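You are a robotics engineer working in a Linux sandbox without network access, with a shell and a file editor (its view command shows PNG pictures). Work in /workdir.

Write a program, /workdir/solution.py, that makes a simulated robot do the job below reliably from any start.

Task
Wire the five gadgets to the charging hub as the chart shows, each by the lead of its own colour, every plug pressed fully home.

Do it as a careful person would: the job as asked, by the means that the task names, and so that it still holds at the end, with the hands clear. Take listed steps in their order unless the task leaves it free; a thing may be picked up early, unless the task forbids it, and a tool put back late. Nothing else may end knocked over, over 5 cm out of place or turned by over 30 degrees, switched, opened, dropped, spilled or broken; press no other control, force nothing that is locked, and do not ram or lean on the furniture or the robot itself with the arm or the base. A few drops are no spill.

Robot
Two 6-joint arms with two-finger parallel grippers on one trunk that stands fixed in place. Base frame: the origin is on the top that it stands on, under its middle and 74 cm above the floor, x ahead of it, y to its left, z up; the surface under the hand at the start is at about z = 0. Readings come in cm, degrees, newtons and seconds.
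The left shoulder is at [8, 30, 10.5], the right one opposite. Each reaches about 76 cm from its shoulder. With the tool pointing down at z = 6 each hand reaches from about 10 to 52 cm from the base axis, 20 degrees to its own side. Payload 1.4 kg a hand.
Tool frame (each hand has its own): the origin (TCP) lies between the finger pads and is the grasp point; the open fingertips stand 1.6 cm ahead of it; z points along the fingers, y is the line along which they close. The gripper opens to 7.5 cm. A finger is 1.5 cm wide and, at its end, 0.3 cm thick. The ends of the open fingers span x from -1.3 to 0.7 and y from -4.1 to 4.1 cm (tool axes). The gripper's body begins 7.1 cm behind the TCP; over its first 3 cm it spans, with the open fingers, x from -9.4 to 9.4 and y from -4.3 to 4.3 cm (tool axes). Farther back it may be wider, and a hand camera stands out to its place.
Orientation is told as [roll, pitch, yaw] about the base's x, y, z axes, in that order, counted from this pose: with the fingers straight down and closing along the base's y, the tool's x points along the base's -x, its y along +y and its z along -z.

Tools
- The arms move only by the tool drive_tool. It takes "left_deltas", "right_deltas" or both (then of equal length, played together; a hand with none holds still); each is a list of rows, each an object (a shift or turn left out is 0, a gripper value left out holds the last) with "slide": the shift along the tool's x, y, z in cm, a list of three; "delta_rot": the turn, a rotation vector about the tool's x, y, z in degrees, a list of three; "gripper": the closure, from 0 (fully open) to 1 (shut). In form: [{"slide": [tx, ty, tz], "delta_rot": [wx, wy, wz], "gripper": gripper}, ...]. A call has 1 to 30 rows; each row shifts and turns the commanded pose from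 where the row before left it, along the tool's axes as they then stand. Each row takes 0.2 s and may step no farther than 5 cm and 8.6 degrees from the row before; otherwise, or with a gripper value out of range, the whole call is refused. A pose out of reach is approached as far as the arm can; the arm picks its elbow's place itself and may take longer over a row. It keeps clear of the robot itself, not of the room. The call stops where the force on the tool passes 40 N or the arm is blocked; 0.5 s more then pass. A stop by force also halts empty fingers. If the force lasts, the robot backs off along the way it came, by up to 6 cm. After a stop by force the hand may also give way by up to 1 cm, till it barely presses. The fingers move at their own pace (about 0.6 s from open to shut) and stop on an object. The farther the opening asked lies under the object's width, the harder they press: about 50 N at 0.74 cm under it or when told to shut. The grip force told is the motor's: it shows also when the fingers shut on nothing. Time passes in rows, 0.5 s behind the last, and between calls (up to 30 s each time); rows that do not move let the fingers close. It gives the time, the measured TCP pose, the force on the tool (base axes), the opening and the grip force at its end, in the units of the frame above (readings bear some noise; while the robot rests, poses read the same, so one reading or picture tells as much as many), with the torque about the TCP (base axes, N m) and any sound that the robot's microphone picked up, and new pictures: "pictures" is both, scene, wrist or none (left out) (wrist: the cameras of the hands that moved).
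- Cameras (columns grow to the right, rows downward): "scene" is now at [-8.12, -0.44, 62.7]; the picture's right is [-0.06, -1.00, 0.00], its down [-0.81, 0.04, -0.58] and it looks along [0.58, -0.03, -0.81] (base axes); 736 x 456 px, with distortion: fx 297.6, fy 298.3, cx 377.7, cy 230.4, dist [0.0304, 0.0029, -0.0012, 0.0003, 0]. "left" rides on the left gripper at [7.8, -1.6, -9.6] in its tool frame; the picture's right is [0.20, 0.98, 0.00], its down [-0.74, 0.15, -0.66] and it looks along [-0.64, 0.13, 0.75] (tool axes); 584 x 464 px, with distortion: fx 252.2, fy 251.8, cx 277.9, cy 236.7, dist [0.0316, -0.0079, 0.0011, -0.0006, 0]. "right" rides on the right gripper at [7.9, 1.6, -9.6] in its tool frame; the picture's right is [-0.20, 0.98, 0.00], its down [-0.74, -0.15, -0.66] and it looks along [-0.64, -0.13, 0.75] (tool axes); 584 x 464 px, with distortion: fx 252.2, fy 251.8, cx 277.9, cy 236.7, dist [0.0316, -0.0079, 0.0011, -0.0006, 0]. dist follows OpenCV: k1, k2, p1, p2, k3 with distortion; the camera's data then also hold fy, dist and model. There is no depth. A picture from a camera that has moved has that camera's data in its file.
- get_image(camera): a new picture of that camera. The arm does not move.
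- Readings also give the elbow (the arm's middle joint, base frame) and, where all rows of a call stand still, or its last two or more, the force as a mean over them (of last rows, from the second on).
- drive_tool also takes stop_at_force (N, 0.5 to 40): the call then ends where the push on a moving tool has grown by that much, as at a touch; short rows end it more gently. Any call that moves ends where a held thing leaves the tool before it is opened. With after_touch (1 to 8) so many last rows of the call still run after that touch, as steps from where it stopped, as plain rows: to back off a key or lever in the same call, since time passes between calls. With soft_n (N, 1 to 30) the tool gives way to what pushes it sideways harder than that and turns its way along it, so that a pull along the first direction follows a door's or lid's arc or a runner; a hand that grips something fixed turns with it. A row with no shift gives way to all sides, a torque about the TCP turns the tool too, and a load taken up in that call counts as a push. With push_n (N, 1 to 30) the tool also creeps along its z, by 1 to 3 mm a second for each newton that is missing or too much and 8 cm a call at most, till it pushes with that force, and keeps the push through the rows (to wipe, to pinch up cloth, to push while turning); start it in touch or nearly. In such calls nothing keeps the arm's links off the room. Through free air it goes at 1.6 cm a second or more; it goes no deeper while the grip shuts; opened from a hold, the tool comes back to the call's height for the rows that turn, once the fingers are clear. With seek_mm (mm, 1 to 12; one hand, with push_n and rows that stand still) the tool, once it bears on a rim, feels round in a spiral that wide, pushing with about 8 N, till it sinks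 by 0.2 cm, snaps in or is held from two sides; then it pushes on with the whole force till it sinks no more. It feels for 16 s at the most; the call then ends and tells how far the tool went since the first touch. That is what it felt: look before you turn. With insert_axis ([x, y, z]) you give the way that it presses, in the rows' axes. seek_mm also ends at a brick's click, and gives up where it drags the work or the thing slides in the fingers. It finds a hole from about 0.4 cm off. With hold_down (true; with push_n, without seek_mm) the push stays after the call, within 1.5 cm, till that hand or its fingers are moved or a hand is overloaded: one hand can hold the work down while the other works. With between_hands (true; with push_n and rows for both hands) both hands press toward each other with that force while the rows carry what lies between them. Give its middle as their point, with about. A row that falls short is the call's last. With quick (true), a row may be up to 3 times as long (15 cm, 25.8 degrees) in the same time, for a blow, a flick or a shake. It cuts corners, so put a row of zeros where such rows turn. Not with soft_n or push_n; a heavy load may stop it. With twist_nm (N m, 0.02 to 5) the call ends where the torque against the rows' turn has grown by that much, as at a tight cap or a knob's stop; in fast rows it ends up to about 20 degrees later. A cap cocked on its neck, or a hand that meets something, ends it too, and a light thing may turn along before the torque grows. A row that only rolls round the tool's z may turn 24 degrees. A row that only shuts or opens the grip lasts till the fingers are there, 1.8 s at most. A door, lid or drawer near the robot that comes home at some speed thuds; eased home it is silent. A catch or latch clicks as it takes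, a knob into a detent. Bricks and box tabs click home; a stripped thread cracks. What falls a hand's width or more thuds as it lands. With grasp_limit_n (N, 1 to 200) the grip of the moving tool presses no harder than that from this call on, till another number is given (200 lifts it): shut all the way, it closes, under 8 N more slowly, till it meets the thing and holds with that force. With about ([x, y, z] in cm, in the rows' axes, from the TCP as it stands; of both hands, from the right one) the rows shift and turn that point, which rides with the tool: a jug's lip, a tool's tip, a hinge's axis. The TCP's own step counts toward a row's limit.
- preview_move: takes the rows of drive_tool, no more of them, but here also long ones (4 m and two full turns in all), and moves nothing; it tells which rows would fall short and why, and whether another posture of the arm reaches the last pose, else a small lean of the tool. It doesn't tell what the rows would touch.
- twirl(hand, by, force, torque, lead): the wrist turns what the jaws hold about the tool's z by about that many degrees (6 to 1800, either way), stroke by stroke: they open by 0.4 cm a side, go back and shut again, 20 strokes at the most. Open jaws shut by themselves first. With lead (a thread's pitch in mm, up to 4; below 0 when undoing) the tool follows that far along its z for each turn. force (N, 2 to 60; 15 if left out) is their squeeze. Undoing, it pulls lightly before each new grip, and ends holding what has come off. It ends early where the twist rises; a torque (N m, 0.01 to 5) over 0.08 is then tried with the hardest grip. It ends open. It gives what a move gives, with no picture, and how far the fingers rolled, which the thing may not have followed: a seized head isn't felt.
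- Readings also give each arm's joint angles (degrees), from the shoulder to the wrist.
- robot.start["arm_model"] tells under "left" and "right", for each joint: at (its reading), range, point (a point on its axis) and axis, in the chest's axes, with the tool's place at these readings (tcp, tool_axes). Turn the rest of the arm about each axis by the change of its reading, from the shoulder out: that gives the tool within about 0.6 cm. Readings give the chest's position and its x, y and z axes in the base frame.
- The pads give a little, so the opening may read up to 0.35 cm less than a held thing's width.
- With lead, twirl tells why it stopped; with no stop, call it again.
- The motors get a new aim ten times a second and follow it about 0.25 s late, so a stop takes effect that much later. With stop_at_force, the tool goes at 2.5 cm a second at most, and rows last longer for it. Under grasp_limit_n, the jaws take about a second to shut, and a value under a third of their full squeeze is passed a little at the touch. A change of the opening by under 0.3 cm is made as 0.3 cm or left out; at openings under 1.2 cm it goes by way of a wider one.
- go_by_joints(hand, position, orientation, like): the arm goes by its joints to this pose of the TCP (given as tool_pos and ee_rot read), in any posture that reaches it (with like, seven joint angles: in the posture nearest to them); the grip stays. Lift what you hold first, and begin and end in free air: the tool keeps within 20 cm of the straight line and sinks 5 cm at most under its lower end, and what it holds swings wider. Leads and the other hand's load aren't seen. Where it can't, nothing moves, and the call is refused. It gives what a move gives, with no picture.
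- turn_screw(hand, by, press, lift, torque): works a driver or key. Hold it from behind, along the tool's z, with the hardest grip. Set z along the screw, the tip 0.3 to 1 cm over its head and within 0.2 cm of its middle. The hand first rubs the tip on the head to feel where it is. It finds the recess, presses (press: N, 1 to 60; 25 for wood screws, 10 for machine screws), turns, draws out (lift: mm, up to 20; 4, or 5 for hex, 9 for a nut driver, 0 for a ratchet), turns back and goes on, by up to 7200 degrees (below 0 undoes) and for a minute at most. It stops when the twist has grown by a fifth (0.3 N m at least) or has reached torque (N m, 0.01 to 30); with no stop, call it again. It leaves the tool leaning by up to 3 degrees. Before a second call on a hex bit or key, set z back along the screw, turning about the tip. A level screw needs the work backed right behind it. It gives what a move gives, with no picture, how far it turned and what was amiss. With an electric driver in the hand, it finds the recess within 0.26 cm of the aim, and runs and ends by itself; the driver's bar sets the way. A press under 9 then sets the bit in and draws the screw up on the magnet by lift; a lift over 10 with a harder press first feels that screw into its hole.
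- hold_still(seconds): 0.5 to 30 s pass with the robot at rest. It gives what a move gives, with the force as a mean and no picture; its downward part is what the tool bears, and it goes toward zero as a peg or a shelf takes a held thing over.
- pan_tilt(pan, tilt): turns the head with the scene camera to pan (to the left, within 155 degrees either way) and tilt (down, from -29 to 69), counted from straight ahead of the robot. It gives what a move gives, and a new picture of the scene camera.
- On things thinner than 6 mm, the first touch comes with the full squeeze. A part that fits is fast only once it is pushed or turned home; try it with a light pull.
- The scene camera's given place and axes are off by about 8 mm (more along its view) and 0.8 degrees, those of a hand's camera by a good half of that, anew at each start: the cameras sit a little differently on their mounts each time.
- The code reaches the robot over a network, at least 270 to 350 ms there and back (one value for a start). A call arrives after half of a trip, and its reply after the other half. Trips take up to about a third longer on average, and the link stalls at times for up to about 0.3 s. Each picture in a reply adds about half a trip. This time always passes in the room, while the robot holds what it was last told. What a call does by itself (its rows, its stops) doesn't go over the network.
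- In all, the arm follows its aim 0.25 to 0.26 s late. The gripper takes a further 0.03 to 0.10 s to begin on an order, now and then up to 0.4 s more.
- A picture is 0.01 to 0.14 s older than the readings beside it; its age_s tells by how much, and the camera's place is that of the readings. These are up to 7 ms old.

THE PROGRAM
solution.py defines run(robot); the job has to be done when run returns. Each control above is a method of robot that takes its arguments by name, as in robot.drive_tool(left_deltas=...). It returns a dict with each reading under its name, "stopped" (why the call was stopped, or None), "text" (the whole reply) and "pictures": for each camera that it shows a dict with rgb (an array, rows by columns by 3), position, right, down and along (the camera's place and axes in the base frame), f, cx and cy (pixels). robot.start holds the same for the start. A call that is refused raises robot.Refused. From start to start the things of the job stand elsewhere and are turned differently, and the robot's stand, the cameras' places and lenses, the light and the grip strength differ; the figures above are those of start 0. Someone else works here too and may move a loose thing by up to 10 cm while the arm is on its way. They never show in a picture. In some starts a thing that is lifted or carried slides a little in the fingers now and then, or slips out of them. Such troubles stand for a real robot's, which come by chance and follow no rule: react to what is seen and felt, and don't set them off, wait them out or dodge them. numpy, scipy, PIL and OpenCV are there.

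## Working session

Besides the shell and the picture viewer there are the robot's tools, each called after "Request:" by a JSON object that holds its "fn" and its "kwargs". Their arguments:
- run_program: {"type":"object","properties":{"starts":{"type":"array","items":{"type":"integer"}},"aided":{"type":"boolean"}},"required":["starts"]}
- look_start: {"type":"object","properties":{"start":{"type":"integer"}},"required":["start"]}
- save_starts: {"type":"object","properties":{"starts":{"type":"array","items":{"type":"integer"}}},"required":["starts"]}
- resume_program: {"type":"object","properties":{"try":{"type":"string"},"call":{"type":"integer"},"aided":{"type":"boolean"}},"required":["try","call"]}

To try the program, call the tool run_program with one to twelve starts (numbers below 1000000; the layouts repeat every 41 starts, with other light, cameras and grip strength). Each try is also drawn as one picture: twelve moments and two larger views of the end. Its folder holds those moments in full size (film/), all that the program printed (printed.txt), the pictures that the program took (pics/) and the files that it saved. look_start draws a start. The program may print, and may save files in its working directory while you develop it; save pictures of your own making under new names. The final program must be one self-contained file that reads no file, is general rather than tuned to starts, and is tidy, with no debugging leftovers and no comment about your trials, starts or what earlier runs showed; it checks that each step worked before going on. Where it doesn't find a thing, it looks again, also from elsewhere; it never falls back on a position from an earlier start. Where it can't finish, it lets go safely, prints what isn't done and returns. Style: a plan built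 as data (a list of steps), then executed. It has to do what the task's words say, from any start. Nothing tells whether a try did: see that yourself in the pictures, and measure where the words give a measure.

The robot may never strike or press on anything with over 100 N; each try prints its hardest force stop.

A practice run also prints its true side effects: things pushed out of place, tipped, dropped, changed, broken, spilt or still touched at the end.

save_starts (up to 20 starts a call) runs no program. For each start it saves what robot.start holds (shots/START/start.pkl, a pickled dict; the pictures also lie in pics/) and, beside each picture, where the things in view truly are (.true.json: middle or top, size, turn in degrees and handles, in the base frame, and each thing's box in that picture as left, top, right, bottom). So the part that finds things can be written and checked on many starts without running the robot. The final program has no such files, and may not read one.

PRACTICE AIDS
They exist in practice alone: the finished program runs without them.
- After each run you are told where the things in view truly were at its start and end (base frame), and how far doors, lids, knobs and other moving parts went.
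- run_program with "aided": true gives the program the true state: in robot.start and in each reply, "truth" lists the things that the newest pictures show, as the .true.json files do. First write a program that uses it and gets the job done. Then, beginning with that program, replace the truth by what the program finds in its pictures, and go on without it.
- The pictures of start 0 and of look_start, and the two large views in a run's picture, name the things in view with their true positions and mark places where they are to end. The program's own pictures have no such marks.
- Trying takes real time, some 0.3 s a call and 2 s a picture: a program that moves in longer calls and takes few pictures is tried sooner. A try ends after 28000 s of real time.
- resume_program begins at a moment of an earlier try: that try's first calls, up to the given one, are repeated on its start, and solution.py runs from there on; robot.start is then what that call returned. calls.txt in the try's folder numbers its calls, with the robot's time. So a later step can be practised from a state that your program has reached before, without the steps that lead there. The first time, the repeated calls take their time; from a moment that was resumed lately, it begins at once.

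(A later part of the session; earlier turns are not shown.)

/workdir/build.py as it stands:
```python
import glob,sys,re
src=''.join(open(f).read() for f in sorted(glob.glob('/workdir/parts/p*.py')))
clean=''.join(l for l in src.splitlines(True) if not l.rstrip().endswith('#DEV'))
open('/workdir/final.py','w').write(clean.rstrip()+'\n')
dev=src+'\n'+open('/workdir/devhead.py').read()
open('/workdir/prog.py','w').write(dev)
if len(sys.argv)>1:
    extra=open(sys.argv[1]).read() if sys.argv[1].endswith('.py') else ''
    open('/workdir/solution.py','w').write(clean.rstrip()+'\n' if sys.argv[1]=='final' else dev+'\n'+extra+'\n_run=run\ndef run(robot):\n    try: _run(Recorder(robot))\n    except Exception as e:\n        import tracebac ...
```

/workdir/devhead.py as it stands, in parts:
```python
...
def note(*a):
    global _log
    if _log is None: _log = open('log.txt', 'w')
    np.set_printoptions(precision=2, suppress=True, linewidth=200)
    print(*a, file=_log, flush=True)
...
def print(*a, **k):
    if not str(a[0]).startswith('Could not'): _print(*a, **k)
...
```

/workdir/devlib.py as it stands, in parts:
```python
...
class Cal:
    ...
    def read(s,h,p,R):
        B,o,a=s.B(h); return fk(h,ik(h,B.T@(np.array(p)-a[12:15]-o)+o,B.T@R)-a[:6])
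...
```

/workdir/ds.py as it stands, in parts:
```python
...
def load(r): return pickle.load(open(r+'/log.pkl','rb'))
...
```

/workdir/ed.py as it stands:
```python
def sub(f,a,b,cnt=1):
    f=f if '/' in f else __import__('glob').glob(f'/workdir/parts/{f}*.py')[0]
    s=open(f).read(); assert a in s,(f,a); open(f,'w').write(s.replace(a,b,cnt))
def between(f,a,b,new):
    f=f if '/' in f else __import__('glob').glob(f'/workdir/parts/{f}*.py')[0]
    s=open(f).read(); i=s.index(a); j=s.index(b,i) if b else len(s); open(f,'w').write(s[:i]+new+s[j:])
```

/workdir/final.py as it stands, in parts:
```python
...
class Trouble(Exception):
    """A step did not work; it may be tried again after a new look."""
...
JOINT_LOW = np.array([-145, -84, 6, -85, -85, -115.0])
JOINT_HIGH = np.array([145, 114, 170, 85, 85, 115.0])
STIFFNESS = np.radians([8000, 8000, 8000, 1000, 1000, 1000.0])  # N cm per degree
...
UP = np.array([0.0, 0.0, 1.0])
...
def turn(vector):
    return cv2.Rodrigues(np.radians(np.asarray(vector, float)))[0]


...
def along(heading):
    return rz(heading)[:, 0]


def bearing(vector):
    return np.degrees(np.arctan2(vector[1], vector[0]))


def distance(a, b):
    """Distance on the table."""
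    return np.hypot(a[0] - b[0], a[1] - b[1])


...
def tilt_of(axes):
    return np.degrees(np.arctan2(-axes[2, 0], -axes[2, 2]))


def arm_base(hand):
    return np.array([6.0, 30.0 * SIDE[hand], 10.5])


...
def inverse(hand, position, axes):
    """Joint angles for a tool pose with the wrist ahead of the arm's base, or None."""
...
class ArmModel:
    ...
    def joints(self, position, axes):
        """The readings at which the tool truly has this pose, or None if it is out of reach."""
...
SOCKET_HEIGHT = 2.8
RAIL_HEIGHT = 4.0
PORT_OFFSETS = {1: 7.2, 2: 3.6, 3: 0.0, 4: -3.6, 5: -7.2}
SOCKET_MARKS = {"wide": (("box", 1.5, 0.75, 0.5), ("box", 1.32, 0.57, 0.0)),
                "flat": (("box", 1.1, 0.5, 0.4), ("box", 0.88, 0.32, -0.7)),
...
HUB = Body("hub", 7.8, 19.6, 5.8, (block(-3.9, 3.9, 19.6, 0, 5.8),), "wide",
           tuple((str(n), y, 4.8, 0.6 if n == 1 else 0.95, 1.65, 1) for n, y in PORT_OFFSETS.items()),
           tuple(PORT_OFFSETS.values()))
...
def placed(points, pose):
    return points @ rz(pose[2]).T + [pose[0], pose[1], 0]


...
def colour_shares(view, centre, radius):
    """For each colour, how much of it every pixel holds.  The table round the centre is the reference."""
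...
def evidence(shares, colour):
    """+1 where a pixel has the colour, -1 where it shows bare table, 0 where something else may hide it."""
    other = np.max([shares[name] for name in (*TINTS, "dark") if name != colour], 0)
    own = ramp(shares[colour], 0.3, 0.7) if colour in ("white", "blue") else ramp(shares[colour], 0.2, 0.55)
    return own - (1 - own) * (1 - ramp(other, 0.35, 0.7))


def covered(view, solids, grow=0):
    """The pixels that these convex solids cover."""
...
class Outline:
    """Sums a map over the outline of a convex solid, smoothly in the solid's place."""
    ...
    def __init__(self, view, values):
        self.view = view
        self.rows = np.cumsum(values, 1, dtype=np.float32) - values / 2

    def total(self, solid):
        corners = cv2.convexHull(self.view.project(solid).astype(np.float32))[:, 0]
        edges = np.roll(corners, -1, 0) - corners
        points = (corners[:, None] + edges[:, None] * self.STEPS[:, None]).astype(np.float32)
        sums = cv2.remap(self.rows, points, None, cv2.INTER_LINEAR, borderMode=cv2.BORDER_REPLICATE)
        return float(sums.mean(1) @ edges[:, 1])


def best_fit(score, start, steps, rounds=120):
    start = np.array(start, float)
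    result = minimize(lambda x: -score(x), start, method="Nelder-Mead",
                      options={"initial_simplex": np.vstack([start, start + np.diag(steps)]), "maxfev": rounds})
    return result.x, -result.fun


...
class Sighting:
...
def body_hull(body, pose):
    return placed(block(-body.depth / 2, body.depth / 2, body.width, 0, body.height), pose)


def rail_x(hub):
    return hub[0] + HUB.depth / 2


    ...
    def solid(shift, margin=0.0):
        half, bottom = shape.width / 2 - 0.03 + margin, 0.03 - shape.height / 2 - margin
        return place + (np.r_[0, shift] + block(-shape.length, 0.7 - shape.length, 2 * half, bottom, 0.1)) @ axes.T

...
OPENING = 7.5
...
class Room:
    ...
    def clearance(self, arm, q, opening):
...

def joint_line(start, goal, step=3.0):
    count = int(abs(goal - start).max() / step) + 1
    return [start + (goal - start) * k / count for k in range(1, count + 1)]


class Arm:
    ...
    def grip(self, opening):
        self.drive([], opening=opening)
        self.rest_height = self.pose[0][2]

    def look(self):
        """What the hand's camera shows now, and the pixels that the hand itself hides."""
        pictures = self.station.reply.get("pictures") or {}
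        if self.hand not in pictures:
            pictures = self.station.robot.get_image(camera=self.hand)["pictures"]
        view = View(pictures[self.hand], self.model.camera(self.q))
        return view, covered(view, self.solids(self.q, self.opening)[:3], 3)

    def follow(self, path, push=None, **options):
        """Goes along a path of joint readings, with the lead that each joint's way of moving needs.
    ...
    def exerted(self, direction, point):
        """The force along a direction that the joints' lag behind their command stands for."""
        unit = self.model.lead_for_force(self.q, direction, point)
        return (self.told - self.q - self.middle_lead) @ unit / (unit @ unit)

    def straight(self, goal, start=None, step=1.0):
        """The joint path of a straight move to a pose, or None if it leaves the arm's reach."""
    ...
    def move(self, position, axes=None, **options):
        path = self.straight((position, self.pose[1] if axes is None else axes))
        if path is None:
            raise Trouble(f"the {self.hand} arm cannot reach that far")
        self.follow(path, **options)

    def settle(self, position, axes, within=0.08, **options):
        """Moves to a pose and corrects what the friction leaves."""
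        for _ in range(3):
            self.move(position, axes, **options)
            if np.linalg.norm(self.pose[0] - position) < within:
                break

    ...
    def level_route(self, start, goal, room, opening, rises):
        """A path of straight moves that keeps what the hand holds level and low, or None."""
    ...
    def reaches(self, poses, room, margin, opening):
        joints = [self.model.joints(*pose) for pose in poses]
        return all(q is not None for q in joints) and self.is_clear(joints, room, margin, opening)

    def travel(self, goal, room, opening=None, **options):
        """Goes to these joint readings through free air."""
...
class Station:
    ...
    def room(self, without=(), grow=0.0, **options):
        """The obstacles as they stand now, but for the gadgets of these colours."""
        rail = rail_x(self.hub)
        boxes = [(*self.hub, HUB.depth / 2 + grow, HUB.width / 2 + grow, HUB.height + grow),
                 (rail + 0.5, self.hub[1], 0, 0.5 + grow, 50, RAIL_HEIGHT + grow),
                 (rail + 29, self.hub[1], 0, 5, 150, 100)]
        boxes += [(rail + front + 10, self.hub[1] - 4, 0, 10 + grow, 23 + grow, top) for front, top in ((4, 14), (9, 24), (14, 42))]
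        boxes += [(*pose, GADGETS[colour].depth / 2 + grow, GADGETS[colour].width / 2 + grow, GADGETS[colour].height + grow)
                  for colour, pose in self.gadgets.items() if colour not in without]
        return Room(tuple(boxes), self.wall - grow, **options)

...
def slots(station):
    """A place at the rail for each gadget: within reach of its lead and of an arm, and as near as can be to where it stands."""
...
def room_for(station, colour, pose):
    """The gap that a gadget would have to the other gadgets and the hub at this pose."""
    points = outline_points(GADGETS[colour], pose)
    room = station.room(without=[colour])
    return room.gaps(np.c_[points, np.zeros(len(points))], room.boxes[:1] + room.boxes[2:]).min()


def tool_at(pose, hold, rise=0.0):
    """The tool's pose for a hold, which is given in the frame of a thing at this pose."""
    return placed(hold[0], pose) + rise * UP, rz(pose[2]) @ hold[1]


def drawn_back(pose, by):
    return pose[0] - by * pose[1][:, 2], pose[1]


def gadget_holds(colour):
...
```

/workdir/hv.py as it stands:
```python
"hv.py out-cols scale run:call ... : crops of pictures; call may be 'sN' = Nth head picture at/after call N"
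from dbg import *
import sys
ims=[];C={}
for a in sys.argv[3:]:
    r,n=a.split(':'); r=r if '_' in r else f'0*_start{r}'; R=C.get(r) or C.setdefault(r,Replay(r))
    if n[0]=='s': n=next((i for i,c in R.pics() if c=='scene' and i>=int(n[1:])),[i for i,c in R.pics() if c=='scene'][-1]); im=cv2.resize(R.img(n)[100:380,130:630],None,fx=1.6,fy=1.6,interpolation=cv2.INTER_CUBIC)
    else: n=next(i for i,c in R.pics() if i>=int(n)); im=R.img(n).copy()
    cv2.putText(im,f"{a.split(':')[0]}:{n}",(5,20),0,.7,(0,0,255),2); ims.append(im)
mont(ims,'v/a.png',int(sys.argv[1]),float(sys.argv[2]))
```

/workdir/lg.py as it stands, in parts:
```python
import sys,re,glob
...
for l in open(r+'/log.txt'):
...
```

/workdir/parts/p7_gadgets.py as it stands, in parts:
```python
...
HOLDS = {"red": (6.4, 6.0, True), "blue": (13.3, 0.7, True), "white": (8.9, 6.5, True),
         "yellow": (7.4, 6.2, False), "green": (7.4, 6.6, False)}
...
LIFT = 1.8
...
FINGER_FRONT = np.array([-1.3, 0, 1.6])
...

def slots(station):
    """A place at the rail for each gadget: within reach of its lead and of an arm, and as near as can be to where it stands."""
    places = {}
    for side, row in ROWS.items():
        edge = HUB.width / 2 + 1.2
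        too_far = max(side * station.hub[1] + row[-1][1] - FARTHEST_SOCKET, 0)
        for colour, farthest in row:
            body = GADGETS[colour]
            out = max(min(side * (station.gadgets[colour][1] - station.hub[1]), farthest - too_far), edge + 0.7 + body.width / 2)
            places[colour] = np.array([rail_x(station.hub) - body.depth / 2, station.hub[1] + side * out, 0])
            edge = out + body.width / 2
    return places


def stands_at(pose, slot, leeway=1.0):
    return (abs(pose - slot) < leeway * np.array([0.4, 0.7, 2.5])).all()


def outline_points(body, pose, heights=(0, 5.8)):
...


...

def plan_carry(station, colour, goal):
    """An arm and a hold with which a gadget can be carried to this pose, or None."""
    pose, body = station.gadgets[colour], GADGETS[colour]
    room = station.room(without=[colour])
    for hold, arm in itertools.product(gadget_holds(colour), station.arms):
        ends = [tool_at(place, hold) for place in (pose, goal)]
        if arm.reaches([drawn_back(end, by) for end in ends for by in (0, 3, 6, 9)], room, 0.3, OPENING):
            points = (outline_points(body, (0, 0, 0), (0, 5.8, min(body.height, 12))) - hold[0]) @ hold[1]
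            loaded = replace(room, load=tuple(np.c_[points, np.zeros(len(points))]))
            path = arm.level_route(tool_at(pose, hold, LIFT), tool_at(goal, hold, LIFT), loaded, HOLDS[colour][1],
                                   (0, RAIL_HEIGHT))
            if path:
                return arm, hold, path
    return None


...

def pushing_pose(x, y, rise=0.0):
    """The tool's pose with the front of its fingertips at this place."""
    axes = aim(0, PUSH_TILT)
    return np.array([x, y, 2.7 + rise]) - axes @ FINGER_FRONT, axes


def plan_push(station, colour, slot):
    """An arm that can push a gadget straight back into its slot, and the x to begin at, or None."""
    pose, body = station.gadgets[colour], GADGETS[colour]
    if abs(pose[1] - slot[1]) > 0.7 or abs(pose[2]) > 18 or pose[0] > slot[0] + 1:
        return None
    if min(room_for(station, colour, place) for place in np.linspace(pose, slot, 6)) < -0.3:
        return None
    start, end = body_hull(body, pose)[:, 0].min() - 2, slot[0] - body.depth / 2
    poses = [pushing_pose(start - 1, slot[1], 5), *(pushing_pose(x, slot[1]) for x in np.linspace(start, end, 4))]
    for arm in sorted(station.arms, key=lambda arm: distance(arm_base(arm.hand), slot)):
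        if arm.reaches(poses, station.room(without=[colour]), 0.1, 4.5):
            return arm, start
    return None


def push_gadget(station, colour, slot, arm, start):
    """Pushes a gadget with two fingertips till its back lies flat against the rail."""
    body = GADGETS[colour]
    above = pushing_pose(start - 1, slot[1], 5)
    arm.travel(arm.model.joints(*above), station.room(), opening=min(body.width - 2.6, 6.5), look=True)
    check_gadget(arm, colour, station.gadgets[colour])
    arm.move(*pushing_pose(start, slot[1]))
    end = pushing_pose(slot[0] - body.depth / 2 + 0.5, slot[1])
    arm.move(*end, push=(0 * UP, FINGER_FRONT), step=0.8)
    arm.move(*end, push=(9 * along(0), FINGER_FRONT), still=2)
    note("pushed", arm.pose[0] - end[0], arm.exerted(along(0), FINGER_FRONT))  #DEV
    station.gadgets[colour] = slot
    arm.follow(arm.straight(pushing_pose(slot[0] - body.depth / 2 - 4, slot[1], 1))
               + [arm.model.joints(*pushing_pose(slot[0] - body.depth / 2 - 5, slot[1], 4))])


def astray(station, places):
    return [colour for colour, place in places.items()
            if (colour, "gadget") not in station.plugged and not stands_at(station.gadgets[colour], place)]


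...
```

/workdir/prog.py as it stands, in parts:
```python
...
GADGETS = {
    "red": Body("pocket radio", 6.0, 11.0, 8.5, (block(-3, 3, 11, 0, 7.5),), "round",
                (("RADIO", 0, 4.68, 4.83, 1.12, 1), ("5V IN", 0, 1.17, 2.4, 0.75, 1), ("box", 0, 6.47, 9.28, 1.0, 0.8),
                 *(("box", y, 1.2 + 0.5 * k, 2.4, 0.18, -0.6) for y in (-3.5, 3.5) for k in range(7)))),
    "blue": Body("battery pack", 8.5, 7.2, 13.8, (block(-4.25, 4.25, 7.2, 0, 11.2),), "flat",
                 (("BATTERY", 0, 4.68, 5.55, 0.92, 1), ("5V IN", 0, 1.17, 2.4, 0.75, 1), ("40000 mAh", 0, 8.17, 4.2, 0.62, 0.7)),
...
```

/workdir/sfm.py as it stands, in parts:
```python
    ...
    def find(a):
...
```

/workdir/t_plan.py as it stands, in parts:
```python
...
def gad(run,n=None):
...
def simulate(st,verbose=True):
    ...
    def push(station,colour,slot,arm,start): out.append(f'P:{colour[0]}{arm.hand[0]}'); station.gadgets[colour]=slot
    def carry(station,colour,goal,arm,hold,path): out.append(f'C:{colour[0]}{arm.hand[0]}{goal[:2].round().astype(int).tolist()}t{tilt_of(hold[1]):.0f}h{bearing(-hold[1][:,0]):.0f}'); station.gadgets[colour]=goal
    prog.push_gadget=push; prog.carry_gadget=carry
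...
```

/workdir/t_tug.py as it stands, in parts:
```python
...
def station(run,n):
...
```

View /workdir/v/a.png

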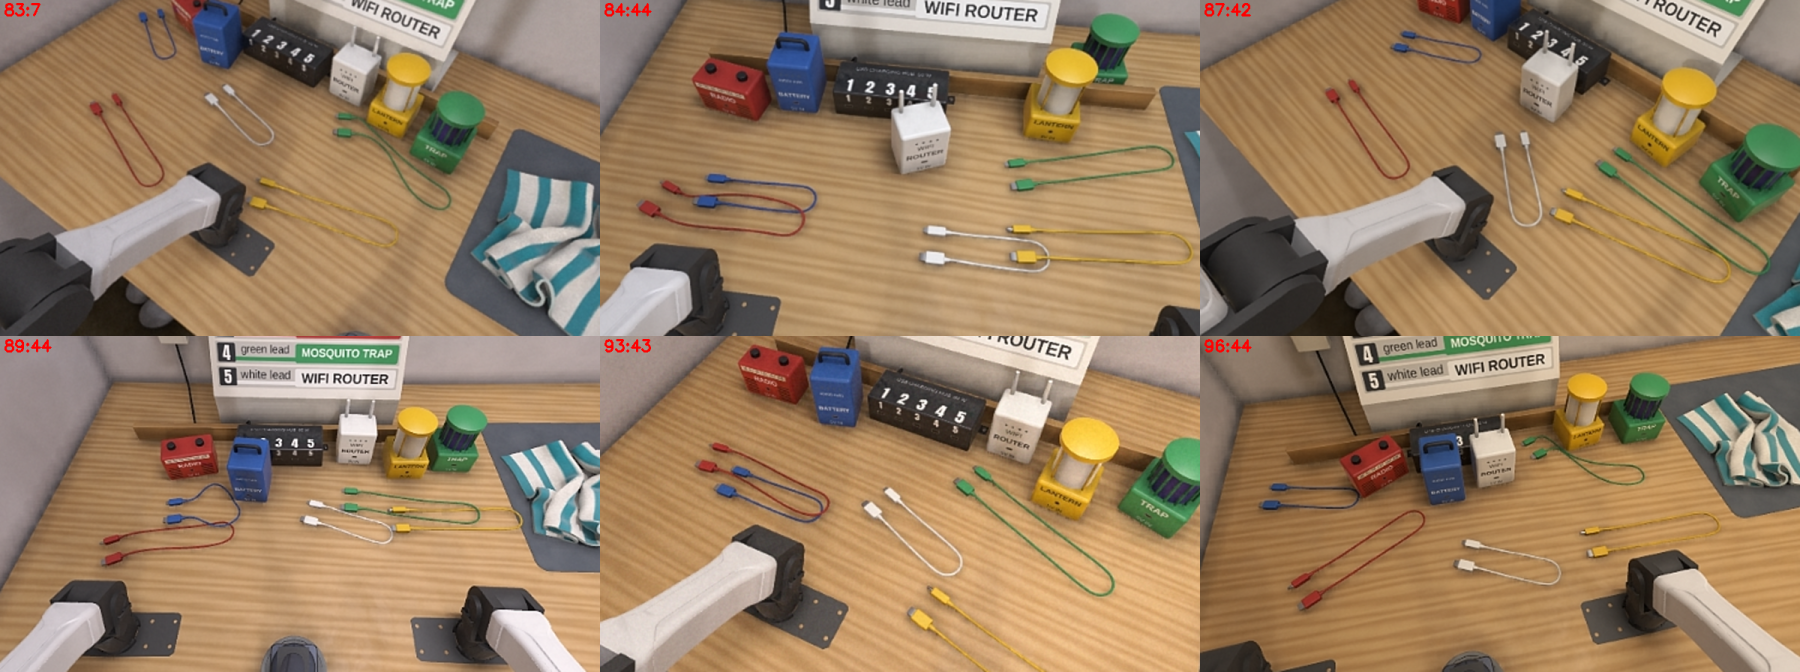

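```bash
cd /workdir && cat > t_why.py <<'EOF'
from t_plan import *
for s,c in ((87,'white'),(90,'red'),(92,'blue'),(86,'blue')):
    st=gad(f'020_start{s}'); simulate(st); pose=st.gadgets[c]; goal=slots(st)[c]-[4,0,0]; room=st.room(without=[c])
    print(s,c,pose,goal,'room_for',room_for(st,c,goal), room_for(st,c,goal+[3,0,0]))
    for hold,arm in itertools.product(gadget_holds(c),st.arms):
        r=[]
        for p in (pose,goal):
            for by in (0,9):
                P=drawn_back(tool_at(p,hold),by); q=arm.model.joints(*P)
                if q is None:
                    q=inverse(arm.hand,*P); r.append('far' if q is None else 'J'+''.join(str(k) for k in range(6) if not JOINT_LOW[k]+3<q[k]<JOINT_HIGH[k]-3))
                else: r.append(f'{room.clearance(arm,q,7.5):.1f}')
        if r.count('far')<4: print('  ',arm.hand[0],round(tilt_of(hold[1])),round(bearing(-hold[1][:,0])),*r,end=' |')
    print()
EOF
python3 t_why.py; python3 hv.py 4 0.8 99:86 84:65 98:49 98:63
```

```text
87 white [36.99 38.36  6.06] [43.96 29.07  0.  ] room_for 1.899999999999995 1.899999999999995
   l 0 90 2.9 J3 1.7 J3 |   l 0 -90 2.9 J3 1.0 J3 |   l 15 90 2.9 J3 -0.7 J3 |   l 15 -90 3.0 J3 3.0 J3 |   l 30 90 2.9 J3 -3.5 J3 |   l 30 -90 3.0 J35 4.3 J3 |   l 42 90 3.0 J3 -4.3 J35 |   l 42 -90 J35 J35 3.3 J35 |
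90 red [45.67 32.97 22.03] [43.75 32.97  0.  ] room_for 4.080150582647958 4.080150582647958
   l 0 90 1.5 J3 1.0 J3 |   l 0 -90 -0.3 J3 0.2 J3 |   l 15 90 -1.0 J3 -2.0 J3 |   l 15 -90 1.5 J3 3.2 J3 |   l 30 90 J35 far -4.2 J3 |   l 30 -90 1.7 5.1 3.2 J3 |   l 42 90 J35 far -4.9 J35 |   l 42 -90 1.7 2.9 3.2 J35 |
92 blue [43.49 19.3  36.28] [43.   19.82  0.  ] room_for 1.8999999999999968 1.8999999999999968
   l 0 90 J5 J35 6.8 J3 |   l 0 -90 J3 far J3 far |   l 15 90 J35 far J3 far |   l 15 -90 6.0 J3 6.6 J3 |   l 30 90 far far J35 far |   l 30 -90 6.2 11.1 6.2 J3 |   l 42 90 far far J35 far |   l 42 -90 6.3 10.1 5.9 J3 |
86 blue [43.21 18.67 -6.6 ] [43.06 19.85  0.  ] room_for 1.8976171657337062 1.8976171657337062
   l 0 90 6.6 J3 5.3 J3 |   l 0 -90 6.4 far 5.8 far |   l 15 90 J3 far J3 far |   l 15 -90 6.3 J3 5.9 J3 |   l 30 90 J3 far J35 far |   l 30 -90 5.8 J3 6.1 J3 |   l 42 90 J35 far J35 far |   l 42 -90 5.2 J3 5.9 J3 |
```

View /workdir/v/a.png

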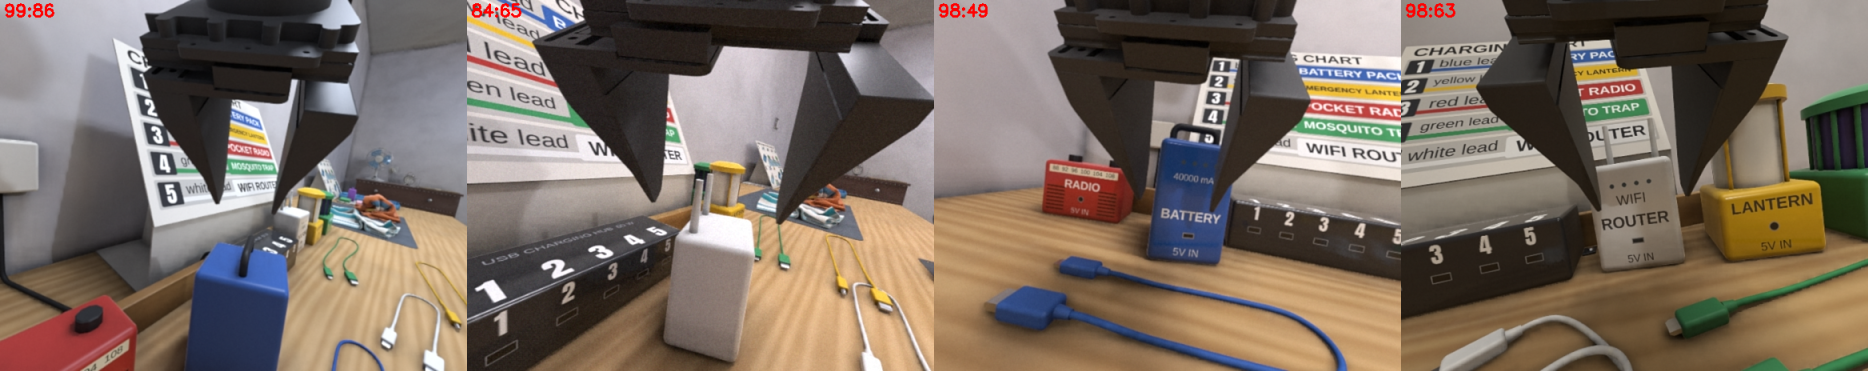

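```bash
cd /workdir && python3 lg.py 020_start89 77 110 e | cut -c1-150 | grep -v "^.. #" | head -20; python3 lg.py 020_start96 77 110 e | cut -c1-150| head -14;  python3 lg.py 020_start93 77 130 e | cut -c1-150| head -32; python3 -c "
import pickle
s=pickle.load(open('shots/0/start.pkl','rb')); print([j['range'] for j in s['arm_model']['left']['joints']] if 'joints' in s['arm_model']['left'] else s['arm_model']['left'])"
```

```text
77 pushed [ 0.47 -0.07 0.13] 8.368914641533351
78 CARRY blue [37.39 10.03 -4.14] [31.95 19.89 0. ] right [-0. -0.63 13.3 ] [ 0. 0.67 -0.74] 14
83 check_gadget blue [ 0.16 -12.25] 4.2
83 TROUBLE the battery pack is no longer where it was
85 STEP stand the gadgets against the rail
91 CARRY blue [37.38 10.01 -4.46] [31.95 19.89 0. ] right [-0. -0.63 13.3 ] [ 0. 0.67 -0.74] 14
94 check_gadget blue [ -0.15 -12.48] 4.0
94 TROUBLE the battery pack is no longer where it was
96 STEP plug the white lead into the wifi router
100 crowding 0.1
100 TAKE white gadget [32.99 -2.73 76.56] right
102 close look [32.99 -2.73 76.56] [([-0.15, 0.35, 1.18], 1.0, 1.65), ([-4.1, 1.46, -13.48], 1.0, 2.17)]
105 width 1.26 1.4
106 face [ 0.35 0.01 -0.1 ] 0.6 [-6.02 0.08 5.25]
107 held [0.07 0.29] 0.57 0.91
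108 face [-0.03 0.07 0.16] 0.45 [-1.54 -0.11 -0.1 ]
77 pushed [0.36 0.25 0.45] 8.652051342674959
78 CARRY blue [38.6 -1.09 -1.39] [36.04 9.92 0. ] left [-0. 0.63 13.3 ] [ 0. -0.67 -0.74] 14
79 check_gadget blue [0.99 9.23] 1.79
79 TROUBLE the battery pack is no longer where it was
81 STEP stand the gadgets against the rail
84 #84 t=224.7 ## ["left hand out of reach, approached as far as the arm can: row 12 (row 12: the arm can't take that pose from this posture; short by
87 CARRY blue [38.6 -1.1 -1.49] [36.04 9.92 0. ] left [-0. 0.63 13.3 ] [ 0. -0.67 -0.74] 14
88 #88 t=240.9 ## ["left hand out of reach, approached as far as the arm can: row 11 (row 11: the arm can't take that pose from this posture; short by
90 check_gadget blue [1.04 8.9 ] 1.25
90 TROUBLE the battery pack is no longer where it was
92 STEP plug the green lead into the mosquito trap
96 crowding 0.16
96 TUG green gadget [ 47.02 -20.14 108.5 ] [ 39.54 -30.11 390.5 ] [-13.16 -4.79 0. ] right [ 0.67 0. -0.74]
103 width 0.0 0.4
77 weight 5.482731480906024 [-0.14 0.28 1.13]
81 PUSH green [ 45.87 -15.86 0. ] [ 46.87 -15.86 0. ] right
86 check_gadget green [ 1.36 -0.13] 0.61
89 pushed [ 0.49 -0.01 0.5 ] 8.659521278821925
96 TROUBLE the gadgets do not stand against the rail
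96 STEP stand the gadgets against the rail
100 TROUBLE the gadgets do not stand against the rail
100 STEP plug the green lead into the mosquito trap
101 crowding 0.11
101 TAKE green gadget [40.64 11.7 62.25] right
103 close look [40.64 11.7 62.25] [([-0.03, 0.58, 4.43], 1.0, 1.53), ([-4.0, 2.3, -5.62], 1.0, 1.94)]
108 width 1.3 1.4
109 face [ 0.22 -0.13 -0.1 ] 0.74 [-5.68 0.19 5.69]
110 held [-0.11 0.13] 0.77 0.9
111 face [ 0.53 0.17 -0.01] 0.61 [-1.62 -0.05 0.07]
114 face [ 0.94 -0.36 -0.06] 0.24 [-0.53 0.05 0.23]
114 touch [-0.53 0.05 0.23] [ 0.3 0.5 -1.1]
115 spiral [0. 0.] [0. 0.] [ 0.04 -0.22 0.17] [-2. 1.5 0.5]
116 spiral [0. 0.] [-0.18 0.14] [ 0.02 -0.11 0.18] [-3.8 -0.8 1.8]
117 spiral [ 0. -0.3] [-0.27 0.28] [ 0.06 -0.24 0.12] [-5. 0. 4.5]
118 spiral [0. 0.3] [-0.46 0.62] [ 0.05 -0.04 0.14] [-3.4 -1.6 1.4]
119 spiral [0.3 0. ] [-0.49 0.49] [0.07 0.07 0.11] [-3.9 -0.8 2.7]
120 spiral [-0.3 0. ] [-0.68 0.58] [ 0.12 -0.05 0.12] [-5.2 -1.1 3.8]
121 press 11 [ 0.48 -0.24 0.26] [-13.3 -0.9 4.1] False
122 #122 t=377.9 ## ['heard: snap']
122 press 17 [ 0.97 -0.33 0.38] [-18.9 -1. 5.5] True
123 eased [ 0.59 -0.04 0.15] [-4.4 -1. 3.5]
125 STEP plug the green lead into port 4
129 crowding 0.15
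129 TAKE green hub [35.93 11.96 49.96] left
{'at': [0.45, 24.73, 0.0, 74.43, 81.78, 89.72, 0.66], 'range': [[-148.0, 173.0], [-88.0, 118.0], [0.0, 0.0], [2.0, 175.0], [-88.0, 88.0], [2.0, 178.0], [-118.0, 118.0]], 'point': [[6.0, 30.0, -4.09], [8.0, 29.98, 0.0], [8.0, 29.98, 0.0], [19.04, 29.89, 23.98], [44.18, 29.7, 26.01], [48.01, 29.67, 18.54], [44.01, 29.68, 15.08]], 'axis': [[0.0, 0.0, -1.0], [0.0079, 1.0, 0.0], [0.0, 0.0, 0.0], [0.0079, 1.0, 0.0], [0.0079, 1.0, 0.0], [0.9998, -0.0079, -0.0164], [0.0165, 0.0048, 0.9999]], 'slides': [False, False, False, False, False, False, False], 'tcp': [39.39, 29.6, 2.05], 'tool_axes': [[-0.9999, -0.0036, 0.0165], [-0.0037, 1.0, -0.0047], [-0.0165, -0.0048, -0.9999]]}
```

```bash
cd /workdir && cat > t_res.py <<'EOF'
import re,glob,sys,numpy as np
from prog import GADGETS
np.set_printoptions(precision=2,suppress=True,linewidth=200)
for r in sorted(glob.glob('runs/'+sys.argv[1])):
    t=open(r+'/log.txt').read(); m=re.search(r'^hub \[\s*(\S+)\s+(\S+)',t,re.M)
    if not m: continue
    hx,hy=float(m[1]),float(m[2]); i=t.find('STEP plug'); part=t[i:]
    s=f'{r[9:]} hub {hx:.2f} '
    for c in GADGETS:
        g=re.findall(rf'gadget {c} \[\s*(\S+)\s+(\S+)\s+(\S+?)\s*\] (\S+)',part)[0]; x,y,h,f=map(float,g)
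        s+=f' {c[0]}:{x+GADGETS[c].depth/2-hx-3.9:5.2f},{y-hy:5.1f},{h:5.1f},{f:.2f}'
    print(s)
EOF
python3 t_res.py '020*'
```

```text
start82 hub 47.47  r: 0.27, 28.0, -0.1,0.65 b: 0.26, 16.1,  0.3,0.77 w: 0.16,-16.8, -0.6,0.74 y: 0.31,-27.1, -0.2,0.72 g: 0.23,-40.4,  1.2,0.70
start84 hub 47.36  r: 0.27, 28.1, -0.3,0.65 b: 0.15, 16.7,  0.2,0.78 w:-11.90, -6.0, 22.1,0.75 y: 0.28,-28.5, -0.2,0.70 g:12.60,-38.2,  8.3,0.36
start86 hub 47.41  r: 0.22, 26.2,  0.0,0.66 b:-3.84, 14.1, -6.6,0.76 w:-4.00,-14.7,  8.4,0.75 y: 0.29,-28.8,  0.7,0.74 g: 0.32,-40.7, -0.6,0.73
start87 hub 47.31  r: 0.25, 28.8,  0.3,0.62 b:-0.05, 16.4, -1.5,0.76 w:-10.98, -6.4,  6.0,0.74 y: 0.33,-27.6,  0.3,0.75 g: 0.31,-40.6, -0.1,0.74
start89 hub 47.30  r: 0.25, 25.1,  0.3,0.63 b:-9.57,  5.4, -4.3,0.75 w: 0.21,-17.4,  0.6,0.70 y: 0.37,-28.5, -0.1,0.69 g:-0.37,-39.3, -0.7,0.67
start90 hub 46.85  r:-2.09, 28.5, 22.1,0.64 b: 0.31, 15.2,  0.4,0.78 w:-5.02,-15.0, -5.6,0.74 y: 0.34,-27.9,  0.2,0.69 g: 0.25,-39.3,  0.8,0.76
start92 hub 47.35  r: 0.33, 28.2,  0.7,0.62 b:-3.51, 14.8, 36.1,0.76 w:-5.61,-14.3, -8.4,0.76 y: 0.27,-27.4,  0.2,0.67 g: 0.24,-40.0,  0.4,0.66
start93 hub 47.37  r: 0.32, 30.0,  0.1,0.63 b:-0.96, 15.5, 29.2,0.79 w: 0.15,-16.8,  0.0,0.77 y: 0.30,-27.4, -0.1,0.73 g: 0.26,-40.5, -0.6,0.76
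start96 hub 47.39  r: 0.27, 25.1,  0.1,0.61 b:-8.45,  4.3, -1.3,0.74 w:-8.00, -6.0,  1.7,0.72 y: 0.29,-26.8,  0.3,0.65 g: 0.27,-40.8, -0.4,0.69
start98 hub 47.34  r: 0.27, 29.9,  0.4,0.60 b:-0.92, 16.1,-25.4,0.71 w: 0.28,-17.4, -0.7,0.66 y: 0.37,-29.1,  0.3,0.66 g: 0.34,-40.0, -0.2,0.66
start99 hub 47.43  r: 0.28, 28.9,  0.5,0.57 b:-5.72, 15.0, 24.9,0.74 w: 0.15,-16.7, -0.4,0.68 y: 0.31,-27.3,  0.2,0.63 g: 0.25,-39.4, -0.6,0.60
```

```bash
cd /workdir && cat > e3.py <<'EOF'
from ed import *
sub('p3','''        self.rows = np.cumsum(values, 1, dtype=np.float32) - values / 2
''','''        self.rows = np.cumsum(values, 1, dtype=np.float32) - values / 2
        self.rows[[0, -1]] = 0
''')
sub('p3','    return hub[0] + HUB.depth / 2\n','    return hub[0] + HUB.depth / 2 + 0.25\n')
sub('p3','RAIL_HEIGHT = 4.0\n','RAIL_HEIGHT = 4.0\nHUB_TAB = 1.9  # how far the tabs that hold the hub stand out from its sides\n')
sub('p7','edge = HUB.width / 2 + 1.2','edge = HUB.width / 2 + HUB_TAB')
sub('p7','''            out = max(min(side * (station.gadgets[colour][1] - station.hub[1]), farthest - too_far), edge + 0.7 + body.width / 2)
''','''            out = side * (squared_y(body, station.gadgets[colour]) - station.hub[1])
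            out = max(min(out, farthest - too_far), edge + 0.7 + body.width / 2)
''')
sub('p7','def slots(station):','''def face_middle(body, pose):
    return placed(np.array([-body.depth / 2, 0, 0]), pose)


def squared_y(body, pose):
    """Where a gadget comes to stand when a push on its face has turned it square."""
    return 0.7 * face_middle(body, pose)[1] + 0.3 * pose[1]


def slots(station):''')
sub('p7','np.array([0.4, 0.7, 2.5])','np.array([0.5, 0.8, 2.5])')
between('p7','def plan_carry(','def pushing_pose','''def way_out(arm, pose, room, opening):
    """The nearest pose, back from a grip and maybe with the wrist eased, at which the open hand is clear of the room."""
    for by, ease in itertools.product((5, 7, 9, 11), (0, 10, 20)):
        place, axes = drawn_back(pose, by)
        clear = place, turn(-ease * along(bearing(place - arm_base(arm.hand)) + 90)) @ axes
        if arm.reaches([clear], room, 0.8, opening):
            return clear
    return None


def plan_carry(station, colour, goal):
    """An arm, a hold, the poses to begin and end at and the path with which a gadget can be carried to a goal, or None."""
    pose, body, thickness = station.gadgets[colour], GADGETS[colour], HOLDS[colour][1]
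    room, opening = station.room(without=[colour]), min(OPENING, thickness + 3)
    for hold, arm in itertools.product(gadget_holds(colour), station.arms):
        if not arm.reaches([drawn_back(tool_at(place, hold), by) for place in (pose, goal) for by in (0, 3)], room, 0.3, opening):
            continue
        ends = [way_out(arm, tool_at(place, hold), replace(room, boxes=(*room.boxes, box_round(body, place))), opening)
                for place in (pose, goal)]
        if all(ends):
            points = (outline_points(body, (0, 0, 0), (0, 5.8, min(body.height, 12))) - hold[0]) @ hold[1]
            loaded = replace(room, load=tuple(np.c_[points, np.zeros(len(points))]))
            path = arm.level_route(tool_at(pose, hold, LIFT), tool_at(goal, hold, LIFT), loaded, thickness, (0, RAIL_HEIGHT))
            if path:
                return arm, hold, *ends, path
    return None


def check_gadget(arm, colour, pose, from_above=False):
    """Makes sure with the hand's camera that a gadget still stands there; gives its place as seen."""
    view, hidden = arm.look()
    values = evidence(colour_shares(view, pose, 20), colour) * ~hidden
    outline, solids = Outline(view, values), GADGETS[colour].solids
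    if from_above and colour == "white":  # in the shade, a white side takes on the table's colour
        solids = [np.maximum(solid, [-np.inf, -np.inf, solid[:, 2].max() - 0.5]) for solid in solids]
    seen = (covered(view, [placed(solid, pose) for solid in solids]) & ~hidden).sum() + 1
    place, share = best_fit(lambda p: sum(outline.total(placed(solid, (*p, pose[2]))) for solid in solids) / seen
                            - 0.05 * distance(p, pose) ** 2, pose[:2], (0.7, 0.7))
    note("check_gadget", colour, place - pose[:2], round(share, 2), seen)  #DEV
    if seen > 500 and (share < 0.25 or distance(place, pose) > 1.8):
        raise Trouble(f"the {GADGETS[colour].name} is no longer where it was")
    return np.array([*place, pose[2]])


def carry_gadget(station, colour, goal, arm, hold, before, after, path):
    pose, thickness = station.gadgets[colour], HOLDS[colour][1]
    opening = min(OPENING, thickness + 3)
    taken = tool_at(pose, hold)
    arm.travel(arm.model.joints(*before), station.room(), opening=opening, look=True)
    seen = check_gadget(arm, colour, pose, HOLDS[colour][2])
    if colour not in station.measured:
        across = taken[1][:, 1]
        taken = taken[0] + across * ((seen - pose) @ across), taken[1]
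    arm.settle(*drawn_back(taken, 3), within=0.15, step=1.5)
    arm.move(*taken, step=1.0)
    arm.grip(0)
    note("gadget width", arm.opening, arm.pose[0] - taken[0])  #DEV
    if abs(arm.opening - thickness) > 0.6:
        raise Trouble(f"the {GADGETS[colour].name} was missed")
    middle = (5 * UP - hold[0]) @ hold[1]
    weight = 3.0
    for _ in range(3):
        arm.move(taken[0] + LIFT * UP, taken[1], push=(weight * UP, middle), step=1.0)
        weight = np.clip(arm.exerted(UP, middle), 0, 14)
        note("weight", weight, arm.pose[0] - taken[0])  #DEV
    arm.follow(path, push=(weight * UP, middle), step=1.5)
    if arm.opening < thickness - 0.6:
        raise Trouble(f"the {GADGETS[colour].name} has slipped")
    put = tool_at(goal, hold)
    arm.move(*put, push=(0 * UP, middle), step=0.6)
    arm.grip(opening)
    station.gadgets[colour] = goal
    arm.move(*drawn_back(put, 3), step=1.5)
    arm.move(*after, step=2.0)


''')
between('p7','def plan_push(','def astray','''def plan_push(station, colour, slot):
    """An arm that can push a gadget straight back into its slot, and the place to begin at, or None."""
    pose, body = station.gadgets[colour], GADGETS[colour]
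    if abs(squared_y(body, pose) - slot[1]) > 0.4 or abs(pose[2]) > 18 or pose[0] > slot[0] + 1:
        return None
    if min(room_for(station, colour, place) for place in np.linspace(pose, slot, 6)) < -0.3:
        return None
    start = np.array([body_hull(body, pose)[:, 0].min() - 2, face_middle(body, pose)[1]])
    poses = [pushing_pose(*start - [1, 0], 5), *(pushing_pose(*place) for place in np.linspace(start, face_middle(body, slot)[:2], 4))]
    for arm in sorted(station.arms, key=lambda arm: distance(arm_base(arm.hand), slot)):
        if arm.reaches(poses, station.room(without=[colour]), 0.1, 4.5):
            return arm, start
    return None


def push_gadget(station, colour, slot, arm, start):
    """Pushes a gadget with two fingertips till its back lies flat against the rail."""
    body = GADGETS[colour]
    x, y, _ = face_middle(body, slot)
    arm.travel(arm.model.joints(*pushing_pose(*start - [1, 0], 5)), station.room(), opening=min(body.width - 2.8, 6.5), look=True)
    check_gadget(arm, colour, station.gadgets[colour])
    arm.move(*pushing_pose(*start))
    arm.move(*pushing_pose(x, y), push=(0 * UP, FINGER_FRONT), step=0.7)
    arm.move(*pushing_pose(x, y), push=(9 * along(0), FINGER_FRONT), step=0.5, still=1)
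    note("pushed", arm.pose[0] - pushing_pose(x, y)[0], arm.exerted(along(0), FINGER_FRONT))  #DEV
    station.gadgets[colour] = slot
    arm.follow(arm.straight(pushing_pose(x - 4, y, 1)) + [arm.model.joints(*pushing_pose(x - 5, y, 4))])


''')
sub('p6','''        boxes += [(*pose, GADGETS[colour].depth / 2 + grow, GADGETS[colour].width / 2 + grow, GADGETS[colour].height + grow)
                  for colour, pose in self.gadgets.items() if colour not in without]
''','''        boxes += [box_round(GADGETS[colour], pose, grow) for colour, pose in self.gadgets.items() if colour not in without]
''')
sub('p6','''        boxes = [(*self.hub, HUB.depth / 2 + grow, HUB.width / 2 + grow, HUB.height + grow),
''','''        boxes = [box_round(HUB, self.hub, grow),
''')
sub('p5','''def joint_line(''','''def box_round(body, pose, grow=0.0):
    return (*pose, body.depth / 2 + grow, body.width / 2 + grow, body.height + grow)


def joint_line(''')
sub('p1','JOINT_HIGH = np.array([145, 114, 170, 85, 85, 115.0])','JOINT_HIGH = np.array([145, 114, 170, 86, 85, 115.0])')
sub('/workdir/t_plan.py','def carry(station,colour,goal,arm,hold,path)','def carry(station,colour,goal,arm,hold,*a)')
EOF
python3 e3.py && python3 build.py && python3 t_plan.py | grep -v "^[0-9]"; sed -n '/^def astray/,$p' parts/p7_gadgets.py
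```

```text
    ['P:rl', 'P:yr', 'C:wl[47, -7]t42h-90', 'P:wr', 'C:gr[46, -28]t65h30', 'P:gr'] {} 0.2
    ['P:rl', 'P:yr', 'P:gr', 'C:wr[47, -12]t-0h-90', 'P:wr'] {'blue': ([43.2, 18.7, -6.6], [47.3, 20.6, 0.0])} 0.0
    ['P:rl', 'P:yl', 'P:gl', 'C:wl[47, 28]t-0h90', 'P:wl'] {} 0.0
    ['P:wr', 'P:yr', 'P:gr', 'C:rl[47, 30]t-0h90', 'P:rl', 'C:bl[43, 21]t30h-90', 'P:bl'] {} 0.1
    ['P:yr', 'P:gr', 'C:rl[47, 32]t-0h90', 'P:rl', 'C:bl[43, 20]t30h-90', 'P:bl', 'C:wr[44, -12]t-0h90', 'P:wr'] {} 0.1
    ['P:rl', 'P:yr', 'C:wl[44, -12]t42h-90', 'P:wr', 'C:bl[36, 21]t15h-90', 'P:bl'] {} 0.1
    ['P:rl', 'P:yr', 'C:gl[46, -16]t65h-0', 'P:gr'] {'blue': ([43.2, 40.2, 17.0], [47.3, 40.6, 0.0])} 0.0
    ['P:yr', 'P:gr', 'C:rl[48, 20]t15h-90', 'P:rl', 'C:bl[46, 11]t42h-90', 'P:bl', 'C:wr[47, -22]t-0h-90', 'P:wr'] {} 0.1
    ['P:rl', 'P:wr', 'P:yr', 'P:gr', 'C:bl[32, 11]t15h-90', 'P:bl'] {} 0.0
    ['P:rl', 'P:yr', 'C:bl[46, 11]t30h-90', 'P:bl', 'C:gr[46, -44]t65h15', 'P:gr'] {} 0.1
def astray(station, places):
    return [colour for colour, place in places.items()
            if (colour, "gadget") not in station.plugged and not stands_at(station.gadgets[colour], place)]


def move_one_gadget(station, places):
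    """Does the simplest move that brings a gadget nearer to its slot.  Gives False if there is none."""
    waiting = astray(station, places)
    for colour in waiting:
        plan = plan_push(station, colour, places[colour])
        if plan:
            note("PUSH", colour, station.gadgets[colour], places[colour], plan[0].hand)  #DEV
            push_gadget(station, colour, places[colour], *plan)
            return True
    goals = [(colour, places[colour] - [gap, 0, 0]) for gap in (1.0, 4.0) for colour in waiting]
    goals += [(colour, places[colour] - [gap, 0, 0]) for gap in (11.0, 15.0) for colour in waiting]
    for colour, goal in goals:
        pose = station.gadgets[colour]
        if room_for(station, colour, goal) > 0.2 and (abs(pose[1] - goal[1]) > 0.7 or abs(pose[2]) > 18 or pose[0] > goal[0] + 5):
            plan = plan_carry(station, colour, goal)
            if plan:
                note("CARRY", colour, pose, goal, plan[0].hand, plan[1][0], plan[1][1][:, 2], len(plan[2]))  #DEV
                carry_gadget(station, colour, goal, *plan)
                return True
    return False


def stand_gadgets(station):
    """Stands every gadget square against the rail, so that the rail takes the push of its plug."""
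    for _ in range(4):
        station.survey()
        places = slots(station)
        note("slots", places)  #DEV
        if not astray(station, places):
            return
        for _ in range(12):
            if not move_one_gadget(station, places):
                break
    raise Trouble("the gadgets do not stand against the rail")
```

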